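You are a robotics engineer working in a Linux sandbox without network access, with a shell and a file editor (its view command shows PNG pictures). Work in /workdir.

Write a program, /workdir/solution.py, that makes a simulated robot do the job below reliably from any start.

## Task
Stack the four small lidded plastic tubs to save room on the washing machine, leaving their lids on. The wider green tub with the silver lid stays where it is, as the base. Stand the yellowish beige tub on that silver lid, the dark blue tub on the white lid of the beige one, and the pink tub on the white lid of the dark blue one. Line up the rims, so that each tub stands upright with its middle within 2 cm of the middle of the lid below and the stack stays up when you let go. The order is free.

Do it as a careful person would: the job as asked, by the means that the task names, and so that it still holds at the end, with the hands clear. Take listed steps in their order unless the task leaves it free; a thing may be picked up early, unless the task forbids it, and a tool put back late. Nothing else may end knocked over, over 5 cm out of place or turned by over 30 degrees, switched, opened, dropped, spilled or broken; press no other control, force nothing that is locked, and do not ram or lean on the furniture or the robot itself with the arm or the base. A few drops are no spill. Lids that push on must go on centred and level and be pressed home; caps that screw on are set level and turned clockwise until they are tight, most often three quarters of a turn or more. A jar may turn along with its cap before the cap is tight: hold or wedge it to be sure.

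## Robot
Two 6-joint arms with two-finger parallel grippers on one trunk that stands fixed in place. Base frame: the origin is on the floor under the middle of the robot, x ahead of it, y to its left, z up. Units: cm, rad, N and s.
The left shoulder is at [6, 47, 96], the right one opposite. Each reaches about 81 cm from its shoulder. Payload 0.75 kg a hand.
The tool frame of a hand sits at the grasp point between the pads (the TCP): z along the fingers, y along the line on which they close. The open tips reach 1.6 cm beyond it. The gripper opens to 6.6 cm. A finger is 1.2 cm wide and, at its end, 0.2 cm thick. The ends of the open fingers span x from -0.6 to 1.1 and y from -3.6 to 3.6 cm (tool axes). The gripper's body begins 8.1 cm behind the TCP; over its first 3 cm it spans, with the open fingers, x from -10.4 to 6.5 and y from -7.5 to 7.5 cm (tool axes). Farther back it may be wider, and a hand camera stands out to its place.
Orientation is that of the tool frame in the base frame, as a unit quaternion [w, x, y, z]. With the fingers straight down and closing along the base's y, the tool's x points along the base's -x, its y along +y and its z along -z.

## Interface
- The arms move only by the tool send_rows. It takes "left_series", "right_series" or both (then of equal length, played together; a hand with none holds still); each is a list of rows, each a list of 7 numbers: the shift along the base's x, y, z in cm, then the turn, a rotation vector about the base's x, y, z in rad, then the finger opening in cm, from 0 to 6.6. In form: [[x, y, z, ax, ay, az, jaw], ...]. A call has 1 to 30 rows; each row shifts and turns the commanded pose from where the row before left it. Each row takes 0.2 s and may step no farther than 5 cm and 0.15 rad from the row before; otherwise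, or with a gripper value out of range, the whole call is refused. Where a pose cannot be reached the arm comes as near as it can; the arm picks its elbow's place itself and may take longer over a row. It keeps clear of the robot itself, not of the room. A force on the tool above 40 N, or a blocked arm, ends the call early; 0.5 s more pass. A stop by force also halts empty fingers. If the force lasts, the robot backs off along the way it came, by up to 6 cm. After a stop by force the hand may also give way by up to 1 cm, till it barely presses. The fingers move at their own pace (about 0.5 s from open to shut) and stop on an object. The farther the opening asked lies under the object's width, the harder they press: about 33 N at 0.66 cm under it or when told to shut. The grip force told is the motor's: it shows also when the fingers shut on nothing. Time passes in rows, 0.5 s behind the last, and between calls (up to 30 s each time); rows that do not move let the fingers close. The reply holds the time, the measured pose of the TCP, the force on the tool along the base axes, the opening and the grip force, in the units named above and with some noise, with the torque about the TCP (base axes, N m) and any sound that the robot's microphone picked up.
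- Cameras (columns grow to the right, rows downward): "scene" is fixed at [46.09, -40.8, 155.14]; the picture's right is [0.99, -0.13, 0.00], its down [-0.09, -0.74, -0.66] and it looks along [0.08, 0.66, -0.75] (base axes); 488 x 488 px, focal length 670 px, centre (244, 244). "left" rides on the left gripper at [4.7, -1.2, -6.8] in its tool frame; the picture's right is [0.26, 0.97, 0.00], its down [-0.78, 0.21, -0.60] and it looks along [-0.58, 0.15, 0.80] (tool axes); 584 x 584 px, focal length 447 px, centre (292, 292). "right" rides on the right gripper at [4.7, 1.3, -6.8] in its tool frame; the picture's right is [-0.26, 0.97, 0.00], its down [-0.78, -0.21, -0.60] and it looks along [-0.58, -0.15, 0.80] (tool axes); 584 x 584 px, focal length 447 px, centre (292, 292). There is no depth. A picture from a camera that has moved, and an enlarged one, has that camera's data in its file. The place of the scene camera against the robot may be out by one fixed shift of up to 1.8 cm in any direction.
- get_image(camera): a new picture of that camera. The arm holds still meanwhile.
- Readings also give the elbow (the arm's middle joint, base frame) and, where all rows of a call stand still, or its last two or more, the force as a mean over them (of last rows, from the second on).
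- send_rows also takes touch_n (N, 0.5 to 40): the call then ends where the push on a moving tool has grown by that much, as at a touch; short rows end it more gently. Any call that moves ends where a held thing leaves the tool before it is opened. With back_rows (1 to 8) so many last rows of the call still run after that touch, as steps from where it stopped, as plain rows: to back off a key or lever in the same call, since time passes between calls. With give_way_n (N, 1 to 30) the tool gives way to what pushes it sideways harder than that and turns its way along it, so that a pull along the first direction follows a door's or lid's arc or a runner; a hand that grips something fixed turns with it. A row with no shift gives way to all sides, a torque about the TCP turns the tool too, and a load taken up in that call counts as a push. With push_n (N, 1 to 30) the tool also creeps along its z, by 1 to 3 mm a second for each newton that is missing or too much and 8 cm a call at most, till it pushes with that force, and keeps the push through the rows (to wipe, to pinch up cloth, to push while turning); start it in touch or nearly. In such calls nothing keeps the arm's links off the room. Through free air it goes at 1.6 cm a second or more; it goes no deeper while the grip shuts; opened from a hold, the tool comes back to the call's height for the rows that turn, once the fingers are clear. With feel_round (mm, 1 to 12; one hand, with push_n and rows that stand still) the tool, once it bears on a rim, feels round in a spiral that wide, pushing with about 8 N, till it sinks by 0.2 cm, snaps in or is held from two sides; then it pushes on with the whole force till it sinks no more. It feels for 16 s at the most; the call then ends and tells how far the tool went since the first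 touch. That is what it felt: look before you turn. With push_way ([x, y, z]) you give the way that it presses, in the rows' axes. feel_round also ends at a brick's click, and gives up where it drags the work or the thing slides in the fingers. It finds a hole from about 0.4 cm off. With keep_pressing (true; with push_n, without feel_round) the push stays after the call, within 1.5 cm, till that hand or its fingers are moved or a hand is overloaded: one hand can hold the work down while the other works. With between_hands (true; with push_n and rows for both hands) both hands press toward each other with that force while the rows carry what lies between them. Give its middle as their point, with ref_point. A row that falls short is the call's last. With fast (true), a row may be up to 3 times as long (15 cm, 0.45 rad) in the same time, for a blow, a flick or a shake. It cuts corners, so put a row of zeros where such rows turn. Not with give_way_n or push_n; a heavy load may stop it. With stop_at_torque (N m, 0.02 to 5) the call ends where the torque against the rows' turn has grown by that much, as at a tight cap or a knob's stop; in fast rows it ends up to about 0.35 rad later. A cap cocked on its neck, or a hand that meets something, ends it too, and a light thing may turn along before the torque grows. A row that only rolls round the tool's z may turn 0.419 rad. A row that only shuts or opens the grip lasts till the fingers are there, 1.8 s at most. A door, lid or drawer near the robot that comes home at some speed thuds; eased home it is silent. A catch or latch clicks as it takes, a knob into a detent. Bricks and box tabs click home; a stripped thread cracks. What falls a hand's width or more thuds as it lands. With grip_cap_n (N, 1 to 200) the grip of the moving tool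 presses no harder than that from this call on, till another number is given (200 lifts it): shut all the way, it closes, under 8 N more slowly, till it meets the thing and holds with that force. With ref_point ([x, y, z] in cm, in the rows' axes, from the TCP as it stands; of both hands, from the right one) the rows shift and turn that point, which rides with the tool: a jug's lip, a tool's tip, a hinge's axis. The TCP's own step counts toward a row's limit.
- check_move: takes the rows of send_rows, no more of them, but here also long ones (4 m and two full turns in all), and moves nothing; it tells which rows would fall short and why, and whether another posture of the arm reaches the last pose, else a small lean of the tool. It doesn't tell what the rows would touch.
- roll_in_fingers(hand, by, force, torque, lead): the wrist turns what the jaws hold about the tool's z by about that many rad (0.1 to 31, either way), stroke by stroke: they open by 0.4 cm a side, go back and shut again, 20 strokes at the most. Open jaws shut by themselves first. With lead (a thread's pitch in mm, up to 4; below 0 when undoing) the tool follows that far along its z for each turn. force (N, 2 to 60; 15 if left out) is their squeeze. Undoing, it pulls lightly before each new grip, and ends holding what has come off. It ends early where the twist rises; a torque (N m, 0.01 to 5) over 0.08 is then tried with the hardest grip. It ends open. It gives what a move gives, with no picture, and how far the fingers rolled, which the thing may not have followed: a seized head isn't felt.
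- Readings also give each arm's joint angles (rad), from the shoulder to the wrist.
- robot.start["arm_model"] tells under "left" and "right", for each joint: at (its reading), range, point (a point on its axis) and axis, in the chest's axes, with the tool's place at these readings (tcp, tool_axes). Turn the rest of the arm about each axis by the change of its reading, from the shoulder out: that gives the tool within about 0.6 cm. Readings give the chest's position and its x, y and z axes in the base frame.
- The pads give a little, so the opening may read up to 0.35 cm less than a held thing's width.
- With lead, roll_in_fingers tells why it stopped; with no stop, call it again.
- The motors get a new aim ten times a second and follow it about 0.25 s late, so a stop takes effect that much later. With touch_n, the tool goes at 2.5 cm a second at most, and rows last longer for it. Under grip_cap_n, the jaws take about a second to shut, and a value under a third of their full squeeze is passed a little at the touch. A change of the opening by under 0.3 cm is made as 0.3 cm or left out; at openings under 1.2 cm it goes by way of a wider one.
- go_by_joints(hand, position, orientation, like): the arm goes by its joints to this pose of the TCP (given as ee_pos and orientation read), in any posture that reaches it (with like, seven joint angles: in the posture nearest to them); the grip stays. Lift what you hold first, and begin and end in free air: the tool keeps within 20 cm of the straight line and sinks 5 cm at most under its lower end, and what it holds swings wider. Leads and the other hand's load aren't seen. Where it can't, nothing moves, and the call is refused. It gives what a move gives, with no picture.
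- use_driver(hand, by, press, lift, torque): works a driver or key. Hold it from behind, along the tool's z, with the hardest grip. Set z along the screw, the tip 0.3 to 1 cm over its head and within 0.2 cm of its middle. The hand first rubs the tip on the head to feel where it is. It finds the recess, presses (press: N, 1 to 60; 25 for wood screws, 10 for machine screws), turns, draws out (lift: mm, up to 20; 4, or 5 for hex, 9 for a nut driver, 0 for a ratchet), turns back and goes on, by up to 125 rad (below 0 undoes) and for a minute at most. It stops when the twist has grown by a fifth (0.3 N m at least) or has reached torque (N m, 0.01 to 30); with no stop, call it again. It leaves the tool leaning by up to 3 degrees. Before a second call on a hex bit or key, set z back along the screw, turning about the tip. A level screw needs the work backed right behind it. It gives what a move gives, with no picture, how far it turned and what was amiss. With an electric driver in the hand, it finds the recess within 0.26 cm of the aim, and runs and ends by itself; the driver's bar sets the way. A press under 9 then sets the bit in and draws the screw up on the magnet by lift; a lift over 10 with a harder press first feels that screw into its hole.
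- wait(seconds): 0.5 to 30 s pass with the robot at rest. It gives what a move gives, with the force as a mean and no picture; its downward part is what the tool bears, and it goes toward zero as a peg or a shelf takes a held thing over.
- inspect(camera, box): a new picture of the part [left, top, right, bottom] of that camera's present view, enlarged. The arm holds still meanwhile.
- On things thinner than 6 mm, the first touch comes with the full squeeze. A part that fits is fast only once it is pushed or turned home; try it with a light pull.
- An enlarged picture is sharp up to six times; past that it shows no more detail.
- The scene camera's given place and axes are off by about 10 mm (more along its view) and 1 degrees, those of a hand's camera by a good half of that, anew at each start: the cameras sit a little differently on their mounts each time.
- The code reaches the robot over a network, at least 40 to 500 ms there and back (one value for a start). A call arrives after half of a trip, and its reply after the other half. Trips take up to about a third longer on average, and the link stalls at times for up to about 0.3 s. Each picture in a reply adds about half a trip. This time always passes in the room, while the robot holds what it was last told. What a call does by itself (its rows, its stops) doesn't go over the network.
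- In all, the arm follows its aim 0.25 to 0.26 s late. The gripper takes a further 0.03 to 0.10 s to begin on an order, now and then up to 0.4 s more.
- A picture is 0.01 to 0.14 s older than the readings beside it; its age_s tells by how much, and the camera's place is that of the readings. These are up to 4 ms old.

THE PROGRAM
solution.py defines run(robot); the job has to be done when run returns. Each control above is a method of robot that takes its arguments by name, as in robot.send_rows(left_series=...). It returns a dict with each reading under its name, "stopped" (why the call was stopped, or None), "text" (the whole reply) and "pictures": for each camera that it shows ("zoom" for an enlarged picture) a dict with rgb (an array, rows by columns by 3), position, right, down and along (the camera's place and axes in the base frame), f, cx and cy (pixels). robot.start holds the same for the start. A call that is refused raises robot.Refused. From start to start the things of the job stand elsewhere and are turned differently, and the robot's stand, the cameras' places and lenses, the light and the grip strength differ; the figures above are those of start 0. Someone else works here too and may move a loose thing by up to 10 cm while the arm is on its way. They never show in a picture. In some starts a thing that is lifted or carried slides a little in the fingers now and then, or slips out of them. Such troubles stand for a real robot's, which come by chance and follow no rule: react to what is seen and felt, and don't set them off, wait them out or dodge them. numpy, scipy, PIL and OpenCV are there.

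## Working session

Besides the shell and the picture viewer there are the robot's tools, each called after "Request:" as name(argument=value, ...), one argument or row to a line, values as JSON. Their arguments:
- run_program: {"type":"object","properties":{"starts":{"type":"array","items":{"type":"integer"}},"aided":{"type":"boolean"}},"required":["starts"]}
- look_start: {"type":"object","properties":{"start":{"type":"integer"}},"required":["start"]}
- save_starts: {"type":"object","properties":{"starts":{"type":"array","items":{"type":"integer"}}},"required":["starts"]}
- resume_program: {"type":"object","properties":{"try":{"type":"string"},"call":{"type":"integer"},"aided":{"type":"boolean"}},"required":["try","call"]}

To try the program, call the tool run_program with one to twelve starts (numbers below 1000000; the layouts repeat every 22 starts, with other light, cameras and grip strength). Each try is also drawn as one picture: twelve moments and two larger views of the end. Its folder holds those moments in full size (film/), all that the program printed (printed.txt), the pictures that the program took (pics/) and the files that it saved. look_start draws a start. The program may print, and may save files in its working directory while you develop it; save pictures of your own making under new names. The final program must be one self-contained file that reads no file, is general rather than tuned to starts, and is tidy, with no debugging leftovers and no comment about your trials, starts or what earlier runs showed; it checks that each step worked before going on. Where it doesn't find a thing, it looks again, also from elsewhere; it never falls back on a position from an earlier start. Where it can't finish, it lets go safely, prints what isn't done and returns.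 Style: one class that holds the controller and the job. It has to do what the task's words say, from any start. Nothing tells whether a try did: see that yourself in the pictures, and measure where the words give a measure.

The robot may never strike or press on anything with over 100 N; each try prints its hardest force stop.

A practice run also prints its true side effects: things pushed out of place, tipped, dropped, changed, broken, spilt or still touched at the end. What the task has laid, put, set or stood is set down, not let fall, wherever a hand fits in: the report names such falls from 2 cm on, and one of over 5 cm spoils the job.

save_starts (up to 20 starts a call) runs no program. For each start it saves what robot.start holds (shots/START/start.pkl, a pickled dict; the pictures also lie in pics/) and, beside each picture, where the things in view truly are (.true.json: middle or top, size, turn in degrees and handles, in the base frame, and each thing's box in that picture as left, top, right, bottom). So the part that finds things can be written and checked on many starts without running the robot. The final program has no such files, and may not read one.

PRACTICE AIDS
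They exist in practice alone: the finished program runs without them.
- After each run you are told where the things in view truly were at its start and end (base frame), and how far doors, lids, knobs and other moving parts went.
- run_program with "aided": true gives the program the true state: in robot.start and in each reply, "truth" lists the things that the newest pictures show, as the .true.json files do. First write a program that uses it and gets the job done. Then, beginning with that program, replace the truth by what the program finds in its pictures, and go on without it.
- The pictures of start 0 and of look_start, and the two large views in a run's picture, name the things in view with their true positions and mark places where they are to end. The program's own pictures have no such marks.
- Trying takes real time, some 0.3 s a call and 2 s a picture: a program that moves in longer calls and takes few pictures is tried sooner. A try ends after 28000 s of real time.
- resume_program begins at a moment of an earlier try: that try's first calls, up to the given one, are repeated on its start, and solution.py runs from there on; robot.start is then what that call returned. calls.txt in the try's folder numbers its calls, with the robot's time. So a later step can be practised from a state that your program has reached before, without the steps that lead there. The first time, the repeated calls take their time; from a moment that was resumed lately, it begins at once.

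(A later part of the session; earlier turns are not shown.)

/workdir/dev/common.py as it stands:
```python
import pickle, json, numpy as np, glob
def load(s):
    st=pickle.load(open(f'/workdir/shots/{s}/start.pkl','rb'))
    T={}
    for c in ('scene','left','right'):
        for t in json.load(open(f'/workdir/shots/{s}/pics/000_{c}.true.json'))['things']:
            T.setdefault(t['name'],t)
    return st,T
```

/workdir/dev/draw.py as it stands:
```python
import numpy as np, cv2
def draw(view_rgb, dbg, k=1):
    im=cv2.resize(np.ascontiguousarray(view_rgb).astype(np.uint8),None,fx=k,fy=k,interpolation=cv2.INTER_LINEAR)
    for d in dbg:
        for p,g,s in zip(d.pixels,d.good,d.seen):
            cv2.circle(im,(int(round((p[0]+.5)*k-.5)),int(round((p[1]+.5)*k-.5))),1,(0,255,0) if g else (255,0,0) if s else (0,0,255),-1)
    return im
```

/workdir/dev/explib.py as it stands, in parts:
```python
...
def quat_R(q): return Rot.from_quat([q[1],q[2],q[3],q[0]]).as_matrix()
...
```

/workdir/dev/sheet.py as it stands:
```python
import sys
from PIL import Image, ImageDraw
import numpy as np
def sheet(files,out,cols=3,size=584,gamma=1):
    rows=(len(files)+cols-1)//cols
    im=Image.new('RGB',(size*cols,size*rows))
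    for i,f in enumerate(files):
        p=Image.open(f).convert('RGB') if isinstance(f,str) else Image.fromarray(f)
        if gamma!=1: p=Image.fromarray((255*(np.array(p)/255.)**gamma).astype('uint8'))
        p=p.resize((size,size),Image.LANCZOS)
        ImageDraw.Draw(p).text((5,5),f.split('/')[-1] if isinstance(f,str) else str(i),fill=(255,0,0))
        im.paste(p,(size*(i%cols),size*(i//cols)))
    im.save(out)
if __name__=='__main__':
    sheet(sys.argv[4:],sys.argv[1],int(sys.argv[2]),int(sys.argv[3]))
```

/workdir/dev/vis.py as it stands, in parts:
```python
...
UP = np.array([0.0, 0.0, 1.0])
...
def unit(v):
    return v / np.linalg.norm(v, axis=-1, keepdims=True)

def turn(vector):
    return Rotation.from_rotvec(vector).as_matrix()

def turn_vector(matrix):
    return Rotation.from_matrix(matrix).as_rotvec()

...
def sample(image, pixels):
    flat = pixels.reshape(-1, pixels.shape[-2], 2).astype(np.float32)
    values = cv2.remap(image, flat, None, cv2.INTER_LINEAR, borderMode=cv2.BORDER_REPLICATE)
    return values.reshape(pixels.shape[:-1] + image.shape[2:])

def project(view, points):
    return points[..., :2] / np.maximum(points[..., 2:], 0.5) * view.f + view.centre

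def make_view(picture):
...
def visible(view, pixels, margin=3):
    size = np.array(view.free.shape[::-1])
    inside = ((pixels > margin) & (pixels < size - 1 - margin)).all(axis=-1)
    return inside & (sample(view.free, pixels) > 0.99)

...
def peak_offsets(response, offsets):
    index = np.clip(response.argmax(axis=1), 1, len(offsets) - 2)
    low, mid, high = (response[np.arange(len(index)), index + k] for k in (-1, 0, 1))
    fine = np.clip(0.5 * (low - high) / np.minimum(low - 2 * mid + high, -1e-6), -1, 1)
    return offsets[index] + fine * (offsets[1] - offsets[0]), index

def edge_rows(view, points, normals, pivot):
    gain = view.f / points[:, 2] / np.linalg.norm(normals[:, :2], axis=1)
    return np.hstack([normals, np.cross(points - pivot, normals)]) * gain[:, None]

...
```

```bash
cd /workdir; sed -i 's/^SHAPE = .*/SHAPE = dict(foot=0.31, lid=0.026, skirt=0.117, top=0.31, wall=-0.037, height=-0.06)/' dev/vis.py; cat > dev/t4.py <<'EOF'
import sys,pickle; sys.path.insert(0,'/workdir/dev')
from vis import *
from explib import quat_R
np.set_printoptions(suppress=True,linewidth=200,precision=2)
obs=pickle.load(open('/workdir/dev/obs2.pkl','rb'))
for ob in obs:
    if len(ob.o)<2 or ob.s!=int(sys.argv[1]): continue
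    Rt=quat_R(ob.rd[ob.h+'_orientation']); pt=np.array(ob.rd[ob.h+'_ee_pos'])
    D=ob.R@ob.R0.T; w=np.degrees(turn_vector(D))
    tcp=ob.p+D@(pt-ob.p0)
    q=np.array(ob.rd[ob.h+'_joint angles'])
    print(f'{ob.h[0]} {ob.tag:12s} n{len(ob.o)} rot world',w,'tool',Rt.T@w,'tcp',tcp-pt,'tool',Rt.T@(tcp-pt),'q',q[[1,3,4,5,6]])
EOF
python3 dev/t4.py 10;  python3 dev/t4.py 32 | awk 'NR%2==0'
```

```text
l view0        n3 rot world [ 0.18 -1.02  2.54] tool [-0.83 -0.7  -2.51] tcp [ 0.28 -0.24 -0.51] tool [-0.36 -0.    0.51] q [ 0.16  1.28  0.01  1.7  -0.01]
l view15       n3 rot world [-0.26 -0.83  2.42] tool [-0.89 -0.84 -2.27] tcp [ 0.33 -0.34 -0.39] tool [-0.36 -0.05  0.49] q [ 0.01  1.53  0.02  1.36 -0.01]
l view30       n4 rot world [-0.9  -0.5   1.97] tool [-0.62 -0.98 -1.89] tcp [ 0.34 -0.43 -0.25] tool [-0.34 -0.11  0.48] q [-0.15  1.77  0.02  1.02 -0.02]
l view45       n2 rot world [-1.36  0.37  1.52] tool [-0.13 -0.61 -1.98] tcp [ 0.39 -0.49  0.19] tool [-0.57 -0.12  0.29] q [-0.28  2.    0.03  0.66 -0.03]
l view15b      n4 rot world [-0.39 -0.7   2.34] tool [-0.75 -0.82 -2.21] tcp [ 0.36 -0.31 -0.38] tool [-0.36 -0.    0.49] q [-0.02  1.55  0.02  1.35 -0.01]
l down         n3 rot world [-0.37 -0.78  2.28] tool [-0.82 -0.86 -2.13] tcp [ 0.31 -0.36 -0.39] tool [-0.35 -0.08  0.51] q [-0.02  1.64  0.01  1.26 -0.01]
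l up           n4 rot world [-0.37 -0.77  2.36] tool [-0.81 -0.86 -2.22] tcp [ 0.34 -0.34 -0.42] tool [-0.35 -0.03  0.53] q [-0.02  1.55  0.01  1.35 -0.01]
l roll+        n4 rot world [-0.4  -0.88  2.26] tool [-1.04 -0.72 -2.11] tcp [ 0.36 -0.34 -0.47] tool [-0.35  0.07  0.58] q [-0.02  1.54  0.02  1.36 -0.27]
l roll0        n4 rot world [-0.39 -0.76  2.37] tool [-0.79 -0.86 -2.23] tcp [ 0.35 -0.33 -0.42] tool [-0.36 -0.02  0.53] q [-0.02  1.54  0.02  1.36 -0.02]
l roll-        n3 rot world [-0.59 -0.81  2.19] tool [-0.34 -1.15 -2.09] tcp [ 0.36 -0.15 -0.46] tool [-0.27  0.06  0.54] q [-0.02  1.54  0.01  1.36  0.25]
l roll0        n4 rot world [-0.4  -0.73  2.36] tool [-0.77 -0.85 -2.22] tcp [ 0.36 -0.33 -0.39] tool [-0.37 -0.02  0.5 ] q [-0.02  1.54  0.02  1.36 -0.01]
l az+          n3 rot world [-0.6  -1.08  2.35] tool [-0.53 -1.24 -2.28] tcp [ 0.3  -0.26 -0.4 ] tool [-0.27 -0.1   0.49] q [-0.01  1.54 -0.07  1.36  0.29]
l az0          n4 rot world [-0.38 -0.81  2.38] tool [-0.82 -0.89 -2.24] tcp [ 0.35 -0.35 -0.42] tool [-0.37 -0.04  0.53] q [-0.01  1.54  0.01  1.36 -0.01]
l az-          n4 rot world [-0.26 -0.68  2.31] tool [-1.   -0.63 -2.11] tcp [ 0.35 -0.37 -0.51] tool [-0.35  0.08  0.63] q [-0.01  1.54  0.09  1.37 -0.31]
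l az0          n3 rot world [-0.34 -0.59  2.38] tool [-0.72 -0.7  -2.27] tcp [ 0.36 -0.3  -0.33] tool [-0.37  0.    0.44] q [-0.01  1.54  0.02  1.36 -0.02]
l blue30_11    n2 rot world [-1.03 -0.17  1.64] tool [-0.14 -0.72 -1.8 ] tcp [ 0.42 -0.38 -0.25] tool [-0.36 -0.09  0.5 ] q [ 0.26  1.55  0.02  0.81 -0.02]
l blue30_8     n2 rot world [-0.97 -0.35  1.69] tool [-0.27 -0.83 -1.77] tcp [ 0.39 -0.42 -0.31] tool [-0.33 -0.14  0.54] q [ 0.33  1.55  0.02  0.76 -0.02]
l blue30_11    n2 rot world [-1.03 -0.22  1.64] tool [-0.13 -0.76 -1.79] tcp [ 0.41 -0.35 -0.3 ] tool [-0.32 -0.08  0.52] q [ 0.29  1.55  0.02  0.8  -0.02]
l blue30_16    n2 rot world [-0.93  0.26  1.89] tool [-0.09 -0.3  -2.1 ] tcp [ 0.5  -0.32 -0.13] tool [-0.46 -0.    0.4 ] q [ 0.18  1.55  0.02  0.91 -0.02]
l blue45_16    n2 rot world [-1.33  0.42  1.44] tool [-0.02 -0.38 -1.97] tcp [ 0.32 -0.49  0.16] tool [-0.49 -0.25  0.26] q [-0.01  1.98  0.05  0.41 -0.05]
l blue45_11    n2 rot world [-1.42  0.29  1.21] tool [ 0.12 -0.54 -1.8 ] tcp [ 0.31 -0.52  0.02] tool [-0.4  -0.27  0.37] q [ 0.11  1.94  0.06  0.32 -0.06]
l blue45_8     n2 rot world [-1.39 -0.07  1.08] tool [ 0.06 -0.82 -1.56] tcp [ 0.26 -0.59 -0.01] tool [-0.37 -0.36  0.39] q [ 0.21  1.89  0.07  0.27 -0.06]
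l blue45_6.5   n2 rot world [-1.42  0.1   1.06] tool [ 0.16 -0.69 -1.63] tcp [ 0.28 -0.57 -0.04] tool [-0.35 -0.33  0.41] q [ 0.25  1.86  0.07  0.26 -0.07]
l blue45_11    n2 rot world [-1.44  0.29  1.16] tool [ 0.17 -0.55 -1.78] tcp [ 0.29 -0.55  0.  ] tool [-0.39 -0.31  0.38] q [ 0.14  1.92  0.06  0.31 -0.06]
l blue45_16    n2 rot world [-1.33  0.41  1.41] tool [-0.02 -0.39 -1.94] tcp [ 0.29 -0.5   0.13] tool [-0.46 -0.27  0.27] q [-0.01  1.99  0.05  0.4  -0.05]
r view0        n4 rot world [1.01 2.49 2.88] tool [-2.47  1.07 -2.88] tcp [ 0.17  0.05 -0.5 ] tool [-0.15 -0.09  0.5 ] q [ 0.32  1.06  0.01  1.76 -0.  ]
r view15       n4 rot world [0.58 1.94 2.4 ] tool [-2.29  0.98 -1.91] tcp [ 0.26  0.15 -0.5 ] tool [-0.17 -0.09  0.55] q [ 0.15  1.36  0.02  1.4  -0.01]
r view30       n4 rot world [0.07 1.35 1.8 ] tool [-1.75  0.91 -1.08] tcp [ 0.41  0.17 -0.4 ] tool [-0.16 -0.18  0.54] q [-0.01  1.63  0.02  1.03 -0.02]
r view45       n3 rot world [-0.37  1.09  0.9 ] tool [-0.99  1.04 -0.28] tcp [ 0.69  0.13 -0.21] tool [-0.27 -0.41  0.54] q [-0.14  1.87  0.04  0.65 -0.04]
r view15b      n4 rot world [0.5  1.83 2.4 ] tool [-2.22  0.95 -1.88] tcp [ 0.25  0.18 -0.47] tool [-0.17 -0.06  0.53] q [ 0.12  1.37  0.02  1.39 -0.01]
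r down         n4 rot world [0.48 1.83 2.25] tool [-2.18  0.97 -1.72] tcp [ 0.26  0.15 -0.46] tool [-0.15 -0.09  0.52] q [ 0.12  1.46  0.02  1.3  -0.01]
r up           n4 rot world [0.51 1.82 2.41] tool [-2.23  0.93 -1.88] tcp [ 0.24  0.16 -0.48] tool [-0.15 -0.07  0.54] q [ 0.12  1.38  0.02  1.39 -0.01]
r roll+        n4 rot world [0.46 1.91 2.3 ] tool [-1.87  1.57 -1.78] tcp [ 0.25  0.13 -0.51] tool [-0.15 -0.06  0.56] q [0.12 1.37 0.01 1.39 0.25]
r roll0        n4 rot world [0.49 1.89 2.42] tool [-2.25  1.   -1.9 ] tcp [ 0.26  0.13 -0.46] tool [-0.15 -0.1   0.52] q [ 0.12  1.37  0.01  1.39 -0.01]
r roll-        n4 rot world [0.53 1.73 2.46] tool [-2.32  0.28 -1.96] tcp [ 0.2   0.21 -0.46] tool [-0.16 -0.04  0.52] q [ 0.13  1.37  0.02  1.4  -0.27]
r roll0        n4 rot world [0.52 1.89 2.44] tool [-2.28  0.97 -1.9 ] tcp [ 0.28  0.15 -0.47] tool [-0.17 -0.1   0.53] q [ 0.13  1.36  0.02  1.4  -0.02]
r az+          n4 rot world [0.74 1.55 2.52] tool [-2.3   0.16 -2.  ] tcp [ 0.14  0.24 -0.39] tool [-0.17 -0.01  0.44] q [ 0.13  1.35  0.1   1.41 -0.3 ]
r az0          n4 rot world [0.54 1.91 2.46] tool [-2.31  0.98 -1.92] tcp [ 0.29  0.15 -0.48] tool [-0.18 -0.11  0.54] q [ 0.13  1.35  0.02  1.4  -0.02]
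r az-          n3 rot world [0.49 2.2  2.49] tool [-2.12  1.67 -1.99] tcp [ 0.34 -0.06 -0.52] tool [-0.12 -0.24  0.57] q [ 0.13  1.36 -0.06  1.4   0.29]
r az0          n4 rot world [0.49 1.88 2.42] tool [-2.25  0.98 -1.9 ] tcp [ 0.23  0.17 -0.49] tool [-0.15 -0.05  0.54] q [ 0.13  1.36  0.01  1.39 -0.01]
r beige30_16   n2 rot world [0.35 1.21 2.  ] tool [-1.86  0.76 -1.24] tcp [ 0.6   0.04 -0.56] tool [-0.16 -0.33  0.73] q [ 0.27  1.39  0.01  0.98 -0.02]
r beige30_11   n2 rot world [0.26 1.21 1.71] tool [-1.66  0.82 -1.03] tcp [ 0.61  0.04 -0.5 ] tool [-0.2  -0.34  0.68] q [ 0.37  1.39  0.02  0.88 -0.02]
r beige30_8    n2 rot world [0.22 1.6  1.32] tool [-1.64  1.15 -0.59] tcp [ 0.59  0.03 -0.4 ] tool [-0.23 -0.34  0.59] q [ 0.43  1.37  0.02  0.83 -0.02]
r beige30_6.5  n2 rot world [0.23 1.56 1.28] tool [-1.6   1.11 -0.57] tcp [ 0.62  0.   -0.4 ] tool [-0.24 -0.37  0.59] q [ 0.47  1.35  0.02  0.81 -0.02]
r beige30_11   n2 rot world [0.31 1.71 1.39] tool [-1.78  1.19 -0.61] tcp [ 0.6   0.03 -0.41] tool [-0.25 -0.34  0.59] q [ 0.41  1.37  0.02  0.87 -0.02]
r beige30_16   n2 rot world [0.36 1.21 1.89] tool [-1.79  0.76 -1.17] tcp [ 0.59  0.01 -0.52] tool [-0.18 -0.36  0.68] q [ 0.3   1.39  0.02  0.95 -0.02]
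r beige45_16   n2 rot world [-0.26  1.27  0.49] tool [-0.74  1.17  0.04] tcp [ 0.77 -0.08 -0.24] tool [-0.25 -0.54  0.56] q [ 0.1   1.86  0.05  0.43 -0.06]
r beige45_11   n2 rot world [-0.44  1.15  0.29] tool [-0.44  1.18  0.05] tcp [ 0.81 -0.11 -0.24] tool [-0.25 -0.58  0.57] q [ 0.21  1.8   0.06  0.36 -0.07]
r beige45_8    n2 rot world [-0.48  1.32  0.18] tool [-0.42  1.34  0.17] tcp [ 0.84 -0.16 -0.25] tool [-0.24 -0.64  0.57] q [ 0.3   1.74  0.07  0.33 -0.07]
r beige45_11   n2 rot world [-0.41  1.24  0.23] tool [-0.46  1.24  0.14] tcp [ 0.82 -0.15 -0.24] tool [-0.25 -0.62  0.55] q [ 0.26  1.77  0.06  0.35 -0.06]
r beige45_16   n2 rot world [-0.29  1.4   0.39] tool [-0.71  1.29  0.16] tcp [ 0.8  -0.12 -0.22] tool [-0.26 -0.59  0.55] q [ 0.1   1.86  0.05  0.42 -0.06]
l view15       n3 rot world [-0.71 -1.07  2.4 ] tool [-0.68 -1.32 -2.28] tcp [-0.76 -0.24 -0.21] tool [ 0.47 -0.67  0.12] q [ 0.01  1.52  0.02  1.37 -0.01]
l view45       n3 rot world [-1.52 -0.07  1.48] tool [-0.21 -1.06 -1.83] tcp [-0.82 -0.51 -0.12] tool [ 0.3  -0.92 -0.1 ] q [-0.28  2.    0.04  0.66 -0.05]
l down         n3 rot world [-0.82 -1.02  2.29] tool [-0.63 -1.34 -2.18] tcp [-0.77 -0.23 -0.23] tool [ 0.49 -0.66  0.12] q [-0.02  1.63  0.02  1.26 -0.02]
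l roll+        n3 rot world [-0.53 -0.85  2.54] tool [-1.   -0.81 -2.41] tcp [-0.79 -0.13 -0.09] tool [ 0.36 -0.72 -0.03] q [-0.02  1.54  0.02  1.36 -0.28]
l roll-        n3 rot world [-0.57 -1.19  2.63] tool [-0.61 -1.53 -2.44] tcp [-0.85 -0.55 -0.11] tool [ 0.55 -0.85  0.04] q [-0.02  1.54  0.02  1.36  0.25]
l az+          n3 rot world [-0.79 -1.36  2.49] tool [-0.49 -1.6  -2.43] tcp [-0.83 -0.55 -0.13] tool [ 0.54 -0.85  0.  ] q [-0.02  1.54 -0.06  1.37  0.29]
l az-          n4 rot world [-0.43 -0.79  2.51] tool [-1.02 -0.87 -2.31] tcp [-0.77 -0.05 -0.2 ] tool [ 0.44 -0.65  0.1 ] q [-0.01  1.54  0.1   1.38 -0.31]
l blue30_16    n2 rot world [-1.2  -0.12  2.02] tool [-0.19 -0.77 -2.21] tcp [-0.72 -0.45 -0.09] tool [ 0.36 -0.77 -0.1 ] q [ 0.14  1.55  0.02  0.92 -0.02]
l blue30_8     n2 rot world [-1.31 -0.5   1.67] tool [-0.08 -1.15 -1.85] tcp [-0.8  -0.53 -0.25] tool [ 0.46 -0.87  0.04] q [ 0.32  1.55  0.03  0.76 -0.03]
l blue30_16    n2 rot world [-1.24 -0.42  1.86] tool [-0.16 -1.06 -2.01] tcp [-0.7  -0.44 -0.19] tool [ 0.41 -0.75  0.01] q [ 0.18  1.55  0.03  0.92 -0.03]
l blue45_11    n2 rot world [-1.59 -0.15  1.27] tool [ 0.03 -1.   -1.79] tcp [-0.88 -0.69 -0.19] tool [ 0.41 -1.05 -0.12] q [ 0.11  1.93  0.07  0.33 -0.07]
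l blue45_6.5   n2 rot world [-1.62 -0.12  1.25] tool [ 0.07 -0.99 -1.79] tcp [-0.91 -0.71 -0.21] tool [ 0.43 -1.08 -0.11] q [ 0.25  1.85  0.08  0.27 -0.09]
l blue45_16    n2 rot world [-1.61  0.02  1.39] tool [ 0.03 -0.87 -1.94] tcp [-0.86 -0.63 -0.12] tool [ 0.36 -0.99 -0.17] q [-0.01  1.98  0.06  0.41 -0.07]
r view15       n4 rot world [0.91 1.98 2.21] tool [-2.5   0.71 -1.68] tcp [ 0.42  0.52 -0.98] tool [-0.42  0.07  1.11] q [ 0.16  1.36 -0.01  1.39  0.01]
r view45       n3 rot world [0.09 0.72 1.23] tool [-1.26  0.43 -0.5 ] tcp [ 1.04  0.55 -0.72] tool [-0.31 -0.35  1.29] q [-0.14  1.88 -0.02  0.65  0.02]
r down         n4 rot world [0.84 1.87 2.03] tool [-2.4   0.69 -1.46] tcp [ 0.47  0.53 -0.97] tool [-0.43  0.06  1.12] q [ 0.12  1.47 -0.01  1.29  0.01]
r roll+        n3 rot world [0.96 2.04 2.34] tool [-2.39  1.38 -1.73] tcp [ 0.64  0.41 -0.95] tool [-0.5  -0.02  1.11] q [ 0.13  1.37 -0.02  1.39  0.27]
r roll-        n4 rot world [0.82 1.9  2.26] tool [-2.55  0.09 -1.68] tcp [ 0.3   0.57 -0.96] tool [-0.38  0.1   1.08] q [ 0.13  1.37 -0.01  1.38 -0.25]
r az+          n4 rot world [0.98 1.72 2.31] tool [-2.52 -0.01 -1.7 ] tcp [ 0.21  0.65 -0.84] tool [-0.42  0.14  0.99] q [ 0.13  1.37  0.07  1.39 -0.29]
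r az-          n3 rot world [0.78 2.22 2.3 ] tool [-2.35  1.49 -1.77] tcp [ 0.69  0.33 -1.02] tool [-0.47 -0.05  1.19] q [ 0.13  1.37 -0.09  1.4   0.3 ]
r beige30_16   n2 rot world [0.74 1.16 1.99] tool [-2.11  0.46 -1.09] tcp [ 0.98  0.44 -0.91] tool [-0.46 -0.22  1.31] q [ 0.26  1.4  -0.02  0.95  0.01]
r beige30_8    n2 rot world [0.68 1.06 1.67] tool [-1.85  0.42 -0.88] tcp [ 1.02  0.41 -0.85] tool [-0.51 -0.27  1.27] q [ 0.44  1.37 -0.02  0.82  0.02]
r beige30_11   n2 rot world [0.75 1.21 1.66] tool [-1.95  0.51 -0.84] tcp [ 1.    0.43 -0.87] tool [-0.51 -0.24  1.27] q [ 0.41  1.37 -0.02  0.86  0.02]
r beige45_16   n2 rot world [0.15 0.88 0.95] tool [-1.12  0.61 -0.26] tcp [ 1.34  0.34 -0.67] tool [-0.47 -0.53  1.36] q [ 0.1   1.86 -0.03  0.43  0.03]
r beige45_8    n2 rot world [-0.06  0.91  0.69] tool [-0.84  0.77 -0.15] tcp [ 1.4   0.3  -0.56] tool [-0.54 -0.59  1.31] q [ 0.3   1.74 -0.04  0.33  0.04]
r beige45_16   n2 rot world [0.12 0.94 0.9 ] tool [-1.1   0.68 -0.21] tcp [ 1.38  0.31 -0.64] tool [-0.5  -0.57  1.36] q [ 0.11  1.85 -0.03  0.42  0.03]
```

```bash
cd /workdir; cat > dev/kin.py <<'EOF'
from vis import *
JOINTS=[0,1,3,4,5,6]
def arm_chain(model, chest, angles):
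    """Points and axes of the six joints and the tool's pose at these joint angles."""
    rotation, shift = np.eye(3), np.array(chest, float)
    points, axes = [], []
    for angle, j in zip(angles, JOINTS):
        point, axis = np.array(model["point"][j]), unit(np.array(model["axis"][j]))
        points.append(rotation @ point + shift); axes.append(rotation @ axis)
        step = turn(axis * (angle - model["at"][j]))
        shift = shift + rotation @ (point - step @ point)
        rotation = rotation @ step
    return np.array(points), np.array(axes), rotation @ model["tcp"] + shift, rotation @ Rotation.from_matrix(np.array(model["tool_axes"]).T).as_matrix()
def jac(points,axes,tcp): return np.vstack([np.cross(axes,tcp-points).T,axes.T])
EOF
cat > dev/t5.py <<'EOF'
import sys,pickle; sys.path.insert(0,'/workdir/dev')
from kin import *
from explib import quat_R
np.set_printoptions(suppress=True,linewidth=200,precision=2)
obs=pickle.load(open('/workdir/dev/obs2.pkl','rb'))
for s in (10,32,54):
  for h in ('left','right'):
    rows=[]
    for ob in obs:
        if len(ob.o)<2 or ob.s!=s or ob.h!=h: continue
        Rt=quat_R(ob.rd[h+'_orientation']); pt=np.array(ob.rd[h+'_ee_pos']); q=np.array(ob.rd[h+'_joint angles'])[JOINTS]
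        P,A,tcp,Rk=arm_chain(ob.rd['arm_model'][h],[0,0,96],q)
        y=np.r_[ob.p-ob.p0,turn_vector(ob.R@ob.R0.T)]
        J=jac(P,A,ob.p0)
        M=np.block([[Rt,np.zeros((3,3))],[np.zeros((3,3)),Rt]])
        # gravity torque proxies
        mid=[(P[1]+P[2])/2,P[3],(P[4]+tcp)/2]; m=[.8,.9,.9]
        tau=[sum(mm*np.cross(c-P[j],-UP)@A[j] for c,mm in list(zip(mid,m))[k:]) for j,k in ((1,0),(2,1),(4,2))]
        S=J[:,[1,2,4]]*np.array(tau)/np.array([60,40,10])
        # info in world terms
        T=np.block([[ob.R.T,np.zeros((3,3))],[np.zeros((3,3)),ob.R.T]])
        C=np.linalg.inv(T.T@ob.H@T)*9+np.diag([.02**2]*3+[.0005**2]*3)
        rows.append((np.hstack([J,M,S,np.eye(6)[:,:3]]),y,np.linalg.inv(C),tcp-pt,ob,pt))
    for label,sd in (('off+mount',[.04]*6+[.6]*3+[.012]*3+[1e-5]*3+[1e-3]*3),('+sag',[.04]*6+[.6]*3+[.012]*3+[.02]*3+[1e-3]*3),('+sag+base',[.04]*6+[.6]*3+[.012]*3+[.02]*3+[.3]*3)):
        H=np.diag(1/np.array(sd)**2); b=np.zeros(len(sd))
        for D,y,W,*_ in rows: H+=D.T@W@D; b+=D.T@W@y
        x=np.linalg.solve(H,b)
        E=np.array([y-D@x for D,y,W,*_ in rows]); chi=np.mean([e@r[2]@e for e,r in zip(E,rows)])
        # error at the tubs
        Et=np.array([e[:3]+np.cross(e[3:],np.mean([o[1] for o in r[4].o],axis=0)+UP*3-r[4].p) for e,r in zip(E,rows)])
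        print(s,h,label,'off',np.degrees(x[:6]),'mount',x[6:9],np.degrees(x[9:12]),'sag',np.degrees(x[12:15]),x[15:],'| rms at tubs',Et.std(0),'rot',np.degrees(E[:,3:].std(0)),'chi',chi.round(1))
    print('   fk-read',np.abs([r[3] for r in rows]).max(0))
EOF
python3 dev/t5.py
cat > dev/t6.py <<'EOF'
import sys,pickle; sys.path.insert(0,'/workdir/dev')
from kin import *
from explib import quat_R
np.set_printoptions(suppress=True,linewidth=200,precision=2)
L=pickle.load(open(f'/workdir/runs/004_start{sys.argv[1]}/log.pkl','rb')); st=L[0][2]
cmd={h:[np.array(st[h+'_ee_pos']),quat_R(st[h+'_orientation'])] for h in ('left','right')}
ql={h:np.array(st[h+'_joint angles'])[JOINTS] for h in cmd}
for n,k,r in L[1:]:
    if not n.startswith('send_rows'): continue
    h=list(k)[0].split('_')[0]
    if h!=sys.argv[2]: continue
    for row in k[h+'_series']: cmd[h][0]=cmd[h][0]+row[:3]; cmd[h][1]=turn(np.array(row[3:6]))@cmd[h][1]
    q=np.array(r[h+'_joint angles'])[JOINTS]; P,A,tcp,Rk=arm_chain(st['arm_model'][h],[0,0,96],q); J=jac(P,A,tcp)
    e=np.r_[np.array(r[h+'_ee_pos'])-cmd[h][0],turn_vector(quat_R(r[h+'_orientation'])@cmd[h][1].T)]
    F=np.r_[np.array(r[h+'_force'])*0.01,r[h+'_ft_torque']]
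    print(f'{n[10:]:12s} dq',np.degrees(q-ql[h]).round(1),' err',np.degrees(np.linalg.solve(J,e)),' tau',J.T@F,'reach %.0f'%np.linalg.norm((P[4]-P[1])[:2])); ql[h]=q
EOF
python3 dev/t6.py 10 right
```

```text
10 left off+mount off [ 0.58 -0.21  0.28 -1.03 -0.97  2.49] mount [-0.13  0.11  0.56] [ 0.17 -0.07 -0.4 ] sag [ 0. -0. -0.] [-0.  0.  0.] | rms at tubs [0.04 0.03 0.06] rot [0.07 0.24 0.1 ] chi 3.1
10 left +sag off [ 0.57 -0.79  0.84 -0.99 -1.14  2.49] mount [-0.25  0.09  0.54] [ 0.15  0.11 -0.42] sag [ 0.37 -0.23 -0.  ] [-0. -0. -0.] | rms at tubs [0.03 0.03 0.03] rot [0.08 0.22 0.1 ] chi 1.5
10 left +sag+base off [ 0.46 -0.17  0.1  -1.08 -0.94  2.49] mount [-0.28  0.21  0.51] [ 0.18  0.15 -0.38] sag [ 0.15 -0.15 -0.01] [-0.35 -0.05 -0.11] | rms at tubs [0.03 0.02 0.02] rot [0.07 0.23 0.11] chi 1.1
   fk-read [0.06 0.06 0.09]
10 right off+mount off [-0.65 -0.   -0.11  2.35  0.75 -2.7 ] mount [-0.39 -0.31  0.6 ] [ 0.08  0.32 -0.2 ] sag [-0.  0.  0.] [ 0.  0. -0.] | rms at tubs [0.03 0.04 0.03] rot [0.05 0.18 0.14] chi 2.9
10 right +sag off [-0.64 -0.17  0.17  2.36  0.69 -2.69] mount [-0.41 -0.32  0.66] [ 0.09  0.37 -0.21] sag [ 0.04 -0.18  0.2 ] [ 0. -0. -0.] | rms at tubs [0.04 0.03 0.03] rot [0.06 0.16 0.14] chi 2.8
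10 right +sag+base off [-0.6  -0.9   0.76  2.45  0.67 -2.68] mount [-0.37 -0.18  0.57] [ 0.1   0.29 -0.24] sag [ 0.29 -0.15 -0.01] [ 0.4   0.05 -0.04] | rms at tubs [0.03 0.02 0.03] rot [0.06 0.18 0.13] chi 2.0
   fk-read [0.06 0.08 0.07]
32 left off+mount off [ 0.58 -0.25  0.34 -1.06 -1.06  2.69] mount [ 0.71 -0.62  0.1 ] [ 0.25 -0.34 -0.36] sag [ 0. -0. -0.] [-0.  0.  0.] | rms at tubs [0.04 0.03 0.05] rot [0.12 0.2  0.12] chi 2.5
32 left +sag off [ 0.58 -0.94  0.97 -1.04 -1.29  2.75] mount [ 0.57 -0.63  0.14] [ 0.21 -0.13 -0.32] sag [ 0.37 -0.24  0.13] [-0. -0.  0.] | rms at tubs [0.03 0.03 0.03] rot [0.12 0.16 0.12] chi 1.3
32 left +sag+base off [ 0.5  -0.13  0.31 -1.11 -1.22  2.77] mount [ 0.56 -0.51  0.19] [ 0.23 -0.12 -0.31] sag [ 0.1  -0.22  0.2 ] [-0.4   0.01  0.06] | rms at tubs [0.03 0.02 0.02] rot [0.11 0.17 0.13] chi 0.8
   fk-read [0.05 0.07 0.08]
32 right off+mount off [-0.75  0.1  -0.37  2.26  0.82 -2.68] mount [-0.57 -0.15  1.22] [-0.4   0.13 -0.13] sag [-0.  0.  0.] [ 0.  0. -0.] | rms at tubs [0.04 0.05 0.04] rot [0.08 0.13 0.12] chi 4.1
32 right +sag off [-0.73  0.24 -0.49  2.25  0.87 -2.64] mount [-0.53 -0.17  1.3 ] [-0.41  0.1  -0.16] sag [-0.13  0.    0.24] [ 0. -0. -0.] | rms at tubs [0.04 0.05 0.03] rot [0.1  0.13 0.12] chi 3.3
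32 right +sag+base off [-0.66 -0.62  0.11  2.39  0.88 -2.62] mount [-0.5   0.06  1.1 ] [-0.35  0.03 -0.19] sag [ 0.17  0.08 -0.09] [ 0.54 -0.   -0.15] | rms at tubs [0.03 0.02 0.02] rot [0.08 0.14 0.14] chi 1.7
   fk-read [0.04 0.06 0.08]
54 left off+mount off [ 0.59 -0.2   0.28 -1.05 -0.98  2.8 ] mount [-0.1  -0.65  0.98] [ 0.02  0.01 -0.23] sag [ 0. -0. -0.] [-0.  0.  0.] | rms at tubs [0.05 0.04 0.06] rot [0.11 0.28 0.17] chi 3.6
54 left +sag off [ 0.59 -0.83  0.72 -1.02 -1.15  2.82] mount [-0.24 -0.66  0.94] [-0.03  0.21 -0.26] sag [ 0.41 -0.12 -0.01] [-0. -0.  0.] | rms at tubs [0.04 0.03 0.04] rot [0.13 0.25 0.16] chi 1.9
54 left +sag+base off [ 0.45 -0.17  0.1  -1.11 -1.01  2.78] mount [-0.24 -0.52  0.95] [ 0.03  0.2  -0.25] sag [ 0.18 -0.05 -0.04] [-0.36 -0.12  0.  ] | rms at tubs [0.04 0.02 0.03] rot [0.12 0.26 0.18] chi 1.4
   fk-read [0.06 0.06 0.09]
54 right off+mount off [-0.6   0.17 -0.38  2.2   0.79 -2.59] mount [-0.15 -0.55 -0.49] [-0.99  0.52 -0.12] sag [-0.  0.  0.] [ 0.  0. -0.] | rms at tubs [0.04 0.06 0.05] rot [0.08 0.11 0.11] chi 4.1
54 right +sag off [-0.59  0.37 -0.75  2.19  0.9  -2.55] mount [-0.09 -0.56 -0.38] [-0.99  0.46 -0.18] sag [-0.17  0.16  0.27] [ 0. -0. -0.] | rms at tubs [0.03 0.05 0.04] rot [0.1  0.13 0.11] chi 2.9
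54 right +sag+base off [-0.55 -0.62 -0.09  2.3   0.92 -2.54] mount [-0.06 -0.39 -0.54] [-0.98  0.39 -0.21] sag [ 0.17  0.25 -0.01] [ 0.51  0.07 -0.14] | rms at tubs [0.03 0.03 0.03] rot [0.08 0.12 0.13] chi 1.6
   fk-read [0.08 0.07 0.08]
             dq [  0.1   0.8 -11.1  -0.2  10.    0.1]  err [ 0.14 -0.33 -0.27 -0.2   0.29  0.1 ]  tau [ 0.07  1.41  5.33  0.07  3.2  -0.02] reach 41
view0        dq [ -5.4   8.3  -7.7   1.   -0.7 -50.6]  err [-0.32 -0.31  0.15  0.76  0.47 -0.07]  tau [0.04 1.49 4.16 0.07 2.89 0.  ] reach 45
view15       dq [ -0.1  -9.5  16.8   0.1 -21.   -0.2]  err [-0.37  1.69 -0.63  0.78  0.56 -0.16]  tau [-0.13 -0.77 -5.91  0.08 -3.96  0.03] reach 40
view30       dq [  0.1  -9.7  15.6   0.3 -21.   -0.6]  err [-0.37  1.5  -0.64  1.16  0.68 -0.86]  tau [ 0.26 -0.38 -5.21  0.16 -3.15  0.01] reach 36
view45       dq [ -0.3  -7.3  13.9   1.1 -21.5  -1.2]  err [-0.6   1.28 -0.6   2.16  0.95 -2.  ]  tau [ 0.62  0.03 -5.07  0.13 -2.73 -0.06] reach 31
view15b      dq [  0.1  14.9 -28.7  -1.3  42.2   1.3]  err [-0.55 -0.38  0.17  1.    0.29 -0.8 ]  tau [-0.16  2.22  6.02 -0.08  3.31  0.01] reach 39
down         dq [-0.1  0.   5.1  0.  -5.3  0. ]  err [-0.59 -0.21 -0.7   0.97  0.63 -0.66]  tau [-0.36 -2.35 -2.74 -0.15 -0.63  0.  ] reach 39
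up           dq [ 0.1  0.1 -4.9  0.   5.1  0. ]  err [-0.54 -0.43  0.55  0.95 -0.14 -0.79]  tau [ 0.29  2.23  6.17  0.1   3.41 -0.03] reach 39
roll+        dq [ 0.   0.1 -0.2 -0.2  0.2 15.2]  err [-0.49 -0.18  0.14  0.79  0.28 -0.41]  tau [-0.2   1.29  4.15 -0.02  2.63 -0.01] reach 39
roll0        dq [  0.1   0.1  -0.2   0.    0.2 -14.9]  err [-0.5  -0.2   0.11  0.84  0.2  -0.48]  tau [0.13 1.63 5.69 0.09 3.39 0.02] reach 40
roll-        dq [  0.    0.1  -0.1   0.4   0.2 -15. ]  err [-0.42 -0.01 -0.2   1.11  0.65 -0.36]  tau [0.48 2.   5.92 0.15 3.35 0.05] reach 40
roll0        dq [ 0.   0.  -0.2 -0.2 -0.1 14.6]  err [-0.49  0.03 -0.29  1.05  0.46 -0.95]  tau [-0.42 -0.49  0.37 -0.13  0.77 -0.02] reach 40
az+          dq [ -1.9   0.4  -0.5   4.5   1.  -16.5]  err [-0.4  -0.03 -0.23  1.12  0.71 -0.18]  tau [ 0.62  1.75  5.68 -0.12  3.3   0.01] reach 40
az0          dq [ 1.7  0.1  0.  -4.1 -0.7 16.3]  err [-0.66  0.43 -0.79  1.42  0.8  -1.02]  tau [-0.33 -0.81 -2.05 -0.06 -0.94 -0.01] reach 40
az-          dq [ 1.9  0.   0.2 -4.7  0.  17.5]  err [-0.63  0.07 -0.05  1.01  0.09 -0.81]  tau [ 0.43  1.08  2.4   0.31  1.05 -0.02] reach 40
az0          dq [ -1.7   0.    0.1   4.1  -0.4 -17.1]  err [-0.41  0.43 -0.5   0.78  0.35 -0.6 ]  tau [ 0.27 -1.44 -3.59  0.08 -1.78  0.05] reach 40
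beige30_16   dq [ -8.5   7.5   1.6   0.  -23.9  -0.3]  err [-0.2  -0.31 -0.08  0.73  0.94 -0.84]  tau [-0.15  0.5   3.33 -0.18  2.52 -0.06] reach 44
beige30_11   dq [-0.1  6.  -0.1  0.1 -5.6  0. ]  err [-0.32 -0.61  0.95  0.9   0.44 -0.96]  tau [0.82 1.04 5.2  0.18 3.65 0.01] reach 46
beige30_8    dq [-0.1  3.7 -0.8  0.  -2.9  0. ]  err [-0.31 -0.87  1.45  0.79  0.34 -0.79]  tau [ 0.11  0.93  5.41 -0.1   3.83 -0.05] reach 47
beige30_6.5  dq [ 0.   2.2 -1.1  0.1 -1.1 -0.1]  err [-0.38 -0.78  1.34  1.03  0.36 -1.11]  tau [-0.32  1.29  5.89 -0.21  4.05 -0.07] reach 48
beige30_11   dq [ 0.1 -3.5  1.1  0.1  3.4  0. ]  err [-0.35  2.04 -0.15  1.24  0.07 -1.17]  tau [ 0.64 -0.35 -5.98  0.15 -4.31 -0.01] reach 47
beige30_16   dq [ 0.  -6.1  0.9  0.1  4.9  0. ]  err [-0.19  2.01 -0.13  0.96 -0.27 -0.84]  tau [ 0.19 -0.01 -5.51  0.08 -4.28 -0.01] reach 44
beige45_16   dq [ -0.2 -12.   27.    1.9 -29.7  -2.2]  err [-0.44  1.4  -0.01  3.01  0.46 -3.16]  tau [ 0.44  0.32 -4.97  0.06 -2.46 -0.04] reach 37
beige45_11   dq [-0.1  6.7 -3.5  0.5 -4.4 -0.4]  err [-0.56 -0.6   1.2   3.43  0.13 -3.54]  tau [-0.08 -0.01  4.26 -0.1   2.51 -0.06] reach 39
beige45_8    dq [ 0.   5.1 -3.2  0.3 -1.9 -0.4]  err [-0.58 -0.77  1.4   3.9   0.2  -4.02]  tau [ 0.54  0.12  4.57 -0.04  2.62 -0.06] reach 41
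beige45_6.5  dq [ 0.   2.8 -1.9  0.1 -0.8 -0.1]  err [-0.59 -0.7   1.55  4.14 -0.01 -4.29]  tau [ 0.19  0.13  4.18 -0.1   2.41 -0.07] reach 42
beige45_11   dq [ 0.1 -5.4  3.8 -0.5  2.4  0.6]  err [-0.5   1.85 -0.14  3.5  -0.11 -3.62]  tau [-1.03  1.48 -3.91 -0.03 -2.51  0.05] reach 40
beige45_16   dq [ 0.1 -9.1  4.7 -0.4  4.1  0.3]  err [-0.39  1.54 -0.11  3.08 -0.09 -3.28]  tau [-0.37  1.07 -4.45  0.04 -2.83  0.05] reach 37
             dq [ 7.1  1.7 -7.9  0.6 -4.3 -0.3]  err [-0.69 -0.44  0.96  3.48  0.32 -3.28]  tau [-0.56  0.09  4.39 -0.01  2.56  0.09] reach 39
green_16     dq [ 0.1  7.2 -5.5 -0.1 -1.7  0.1]  err [-0.58 -0.34  0.89  3.43  0.29 -3.39]  tau [-0.57  0.22  4.65 -0.1   2.65 -0.  ] reach 42
green_12     dq [-0.1  7.3 -6.7  0.1 -0.6 -0.1]  err [-0.59 -0.34  0.79  3.42  0.51 -3.24]  tau [ 0.47 -0.01  4.59 -0.1   2.71 -0.09] reach 45
green_8      dq [ 0.1  7.6 -7.8  0.1  0.  -0.1]  err [-0.62 -0.33  0.86  3.97  0.28 -3.89]  tau [-0.32 -0.38  4.47 -0.05  2.45  0.02] reach 48
green_12     dq [ 0.1 -5.2  6.9 -0.5  0.   0.5]  err [-0.44  2.04 -0.16  3.21  0.46 -3.08]  tau [-0.8   1.67 -4.33  0.01 -2.25  0.05] reach 46
green_18     dq [  0.1 -11.    9.3   0.2   0.9  -0.1]  err [-0.35  1.95 -0.3   3.4  -0.03 -3.25]  tau [ 0.4   1.18 -4.18  0.02 -2.58 -0.05] reach 41
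             dq [ -1.6 -13.5 -10.3  -3.8  79.1  45.2]  err [ 0.12  1.26  0.2  -0.13 -0.42 -0.12]  tau [ 0.55  2.58  2.04  0.18 -0.39  0.01] reach 36
```

```bash
cd /workdir; cat > dev/fing.py <<'EOF'
from vis import *
# corners of the +y finger's outline as the hand camera sees it, fingers shut
FINGER = np.array([[1.6, 2.4, -3.5], [0.7, 0.25, 1.5], [0.7, 0.0, 1.5], [-0.5, 0.0, 1.6], [-0.9, 0.2, -4.0]])

def finger_corners(width, shape=None):
    one = (FINGER if shape is None else shape) + (0, width / 2, 0)
    return np.array([one, one * (1, -1, 1)])

def finger_outline(width, position, axes, shape=None):
    points, normals = [], []
    for corners, way in zip((finger_corners(width, shape) - position) @ axes, (1, -1)):
        for a, b, count in zip(corners, corners[1:], (24, 2, 10, 24)):
            share = (np.arange(count) + 1) / (count + 1)
            points.append(a + share[:, None] * (b - a))
            normals.append(np.tile(way * unit(np.cross(a, b)), (count, 1)))
    return np.vstack(points), np.vstack(normals)

def fit_fingers(view, width, position, axes, debug=None, shape=None):
    """position, axes: camera in the tool frame"""
    dark = np.clip((0.6 - view.shade) / 0.25, 0, 1).astype(np.float32)
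    first = position, axes
    for span in (1.6, 0.5):
        points, normals = finger_outline(width, position, axes, shape)
        grid = np.linspace(-span, span, 9)
        shifts = np.stack(np.meshgrid(grid, grid, grid), axis=-1).reshape(-1, 3)
        pixels = project(view, points + shifts[:, None])
        band = unit(normals[:, :2]) * span * 10
        contrast = sum(sample(dark, pixels - k * band) - sample(dark, pixels + k * band) for k in (0.4, 1, 2))
        position = position - axes @ shifts[(contrast * visible(view, pixels)).sum(axis=1).argmax()]
    grey = view.rgb.mean(axis=2)
    for reach in (16, 10, 6, 4, 3, 2, 2):
        points, normals = finger_outline(width, position, axes, shape)
        pixels, across = project(view, points), unit(normals[:, :2])
        offsets = np.linspace(-reach, reach, 4 * reach + 1)
        line = pixels[:, None] + offsets[:, None] * across[:, None]
        inner, outer = sample(grey, line - across[:, None]), sample(grey, line + across[:, None])
        found, index = peak_offsets((outer - inner) * sample(dark, line - 3 * across[:, None]), offsets)
        clear = ((outer - inner)[np.arange(len(index)), index] > 15) & visible(view, pixels)
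        rows = edge_rows(view, points, normals, np.zeros(3))
        prior = np.diag([0.7 ** -2] * 3 + [0.012 ** -2] * 3)
        drift = -np.concatenate([(position - first[0]) @ axes, turn_vector(first[1].T @ axes)])
        move = np.zeros(6)
        for _ in range(4):
            weight = clear / (1 + ((found - rows @ move) / (0.35 * reach)) ** 2) ** 2
            information = rows.T @ (rows * weight[:, None])
            move = np.linalg.solve(information + prior, rows.T @ (weight * found) - prior @ drift)
        position, axes = position - axes @ move[:3], axes @ turn(-move[3:])
    error = found - rows @ move
    good = clear & (np.abs(error) < 1.5)
    if debug is not None:
        debug.append(Record(pixels=pixels + found[:, None] * across, model=pixels, good=good, seen=clear, error=error))
    return Record(position=position, axes=axes, information=information, edges=good.sum() / max(visible(view, pixels).sum(), 1))
EOF
cat > dev/t7.py <<'EOF'
import sys,pickle; sys.path.insert(0,'/workdir/dev')
from fing import *
from common import load
from explib import quat_R
from draw import draw
from sheet import sheet
from scipy.optimize import least_squares
np.set_printoptions(suppress=True,linewidth=200,precision=3)
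def item(pic,rd,h,key):
    v=make_view(pic); Rt=quat_R(rd[h+'_orientation']); pt=np.array(rd[h+'_ee_pos'])
    return Record(v=v,rgb=pic['rgb'],w=rd[h+'_width'],p=Rt.T@(v.position-pt),R=Rt.T@v.axes,key=key,h=h)
items=[]
for s in range(40):
    st,T=load(s)
    for h in ('left','right'): items.append(item(st['pictures'][h],st,h,(s,h)))
if __name__=='__main__':
    for h in ('left','right'):
        print(h,np.mean([i.p for i in items if i.h==h],0),np.std([i.p for i in items if i.h==h],0)); print(np.mean([i.R for i in items if i.h==h],0).T, np.std([i.R for i in items if i.h==h],0).max())
    ims=[]
    for it in items[:8]:
        d=[]; f=fit_fingers(it.v,it.w,it.p,it.R,d); print(it.key,f.position-it.p,np.degrees(turn_vector(it.R.T@f.axes)),f.edges)
        im=draw(it.rgb,d)
        for p in d[0].model: cv2.circle(im,(int(p[0]),int(p[1])),1,(255,255,0),-1)
        ims.append(im)
    sheet(ims,'/workdir/dev/a.png',4,500)
EOF
python3 dev/t7.py
```

```text
left [ 4.757 -1.262 -6.812] [0.061 0.022 0.047]
[[ 0.256  0.967 -0.   ]
 [-0.776  0.205 -0.597]
 [-0.577  0.153  0.802]] 0.0013717462782411685
right [ 4.733  1.264 -6.809] [0.105 0.1   0.018]
[[-0.256  0.967 -0.   ]
 [-0.776 -0.206 -0.597]
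 [-0.577 -0.153  0.802]] 0.0012382358355455404
(0, 'left') [-0.021 -0.903  0.123] [ 0.823 -0.206  0.346] 0.6458333333333334
(0, 'right') [-0.38   0.066  0.517] [ 0.642 -0.213  0.569] 0.5287356321839081
(1, 'left') [-0.47   0.102 -0.101] [0.623 0.844 0.055] 0.5824175824175825
(1, 'right') [-0.019  0.259  0.161] [ 0.141 -0.889 -0.116] 0.6145833333333334
(2, 'left') [-0.022 -0.704  0.079] [0.345 0.777 0.693] 0.6979166666666666
(2, 'right') [-0.202 -0.246  1.063] [ 0.407 -0.162 -0.387] 0.5844155844155844
(3, 'left') [-0.183 -0.394 -0.831] [ 0.519  1.237 -0.01 ] 0.64
(3, 'right') [0.02  0.514 0.742] [-0.169 -1.02  -0.296] 0.5666666666666667
```

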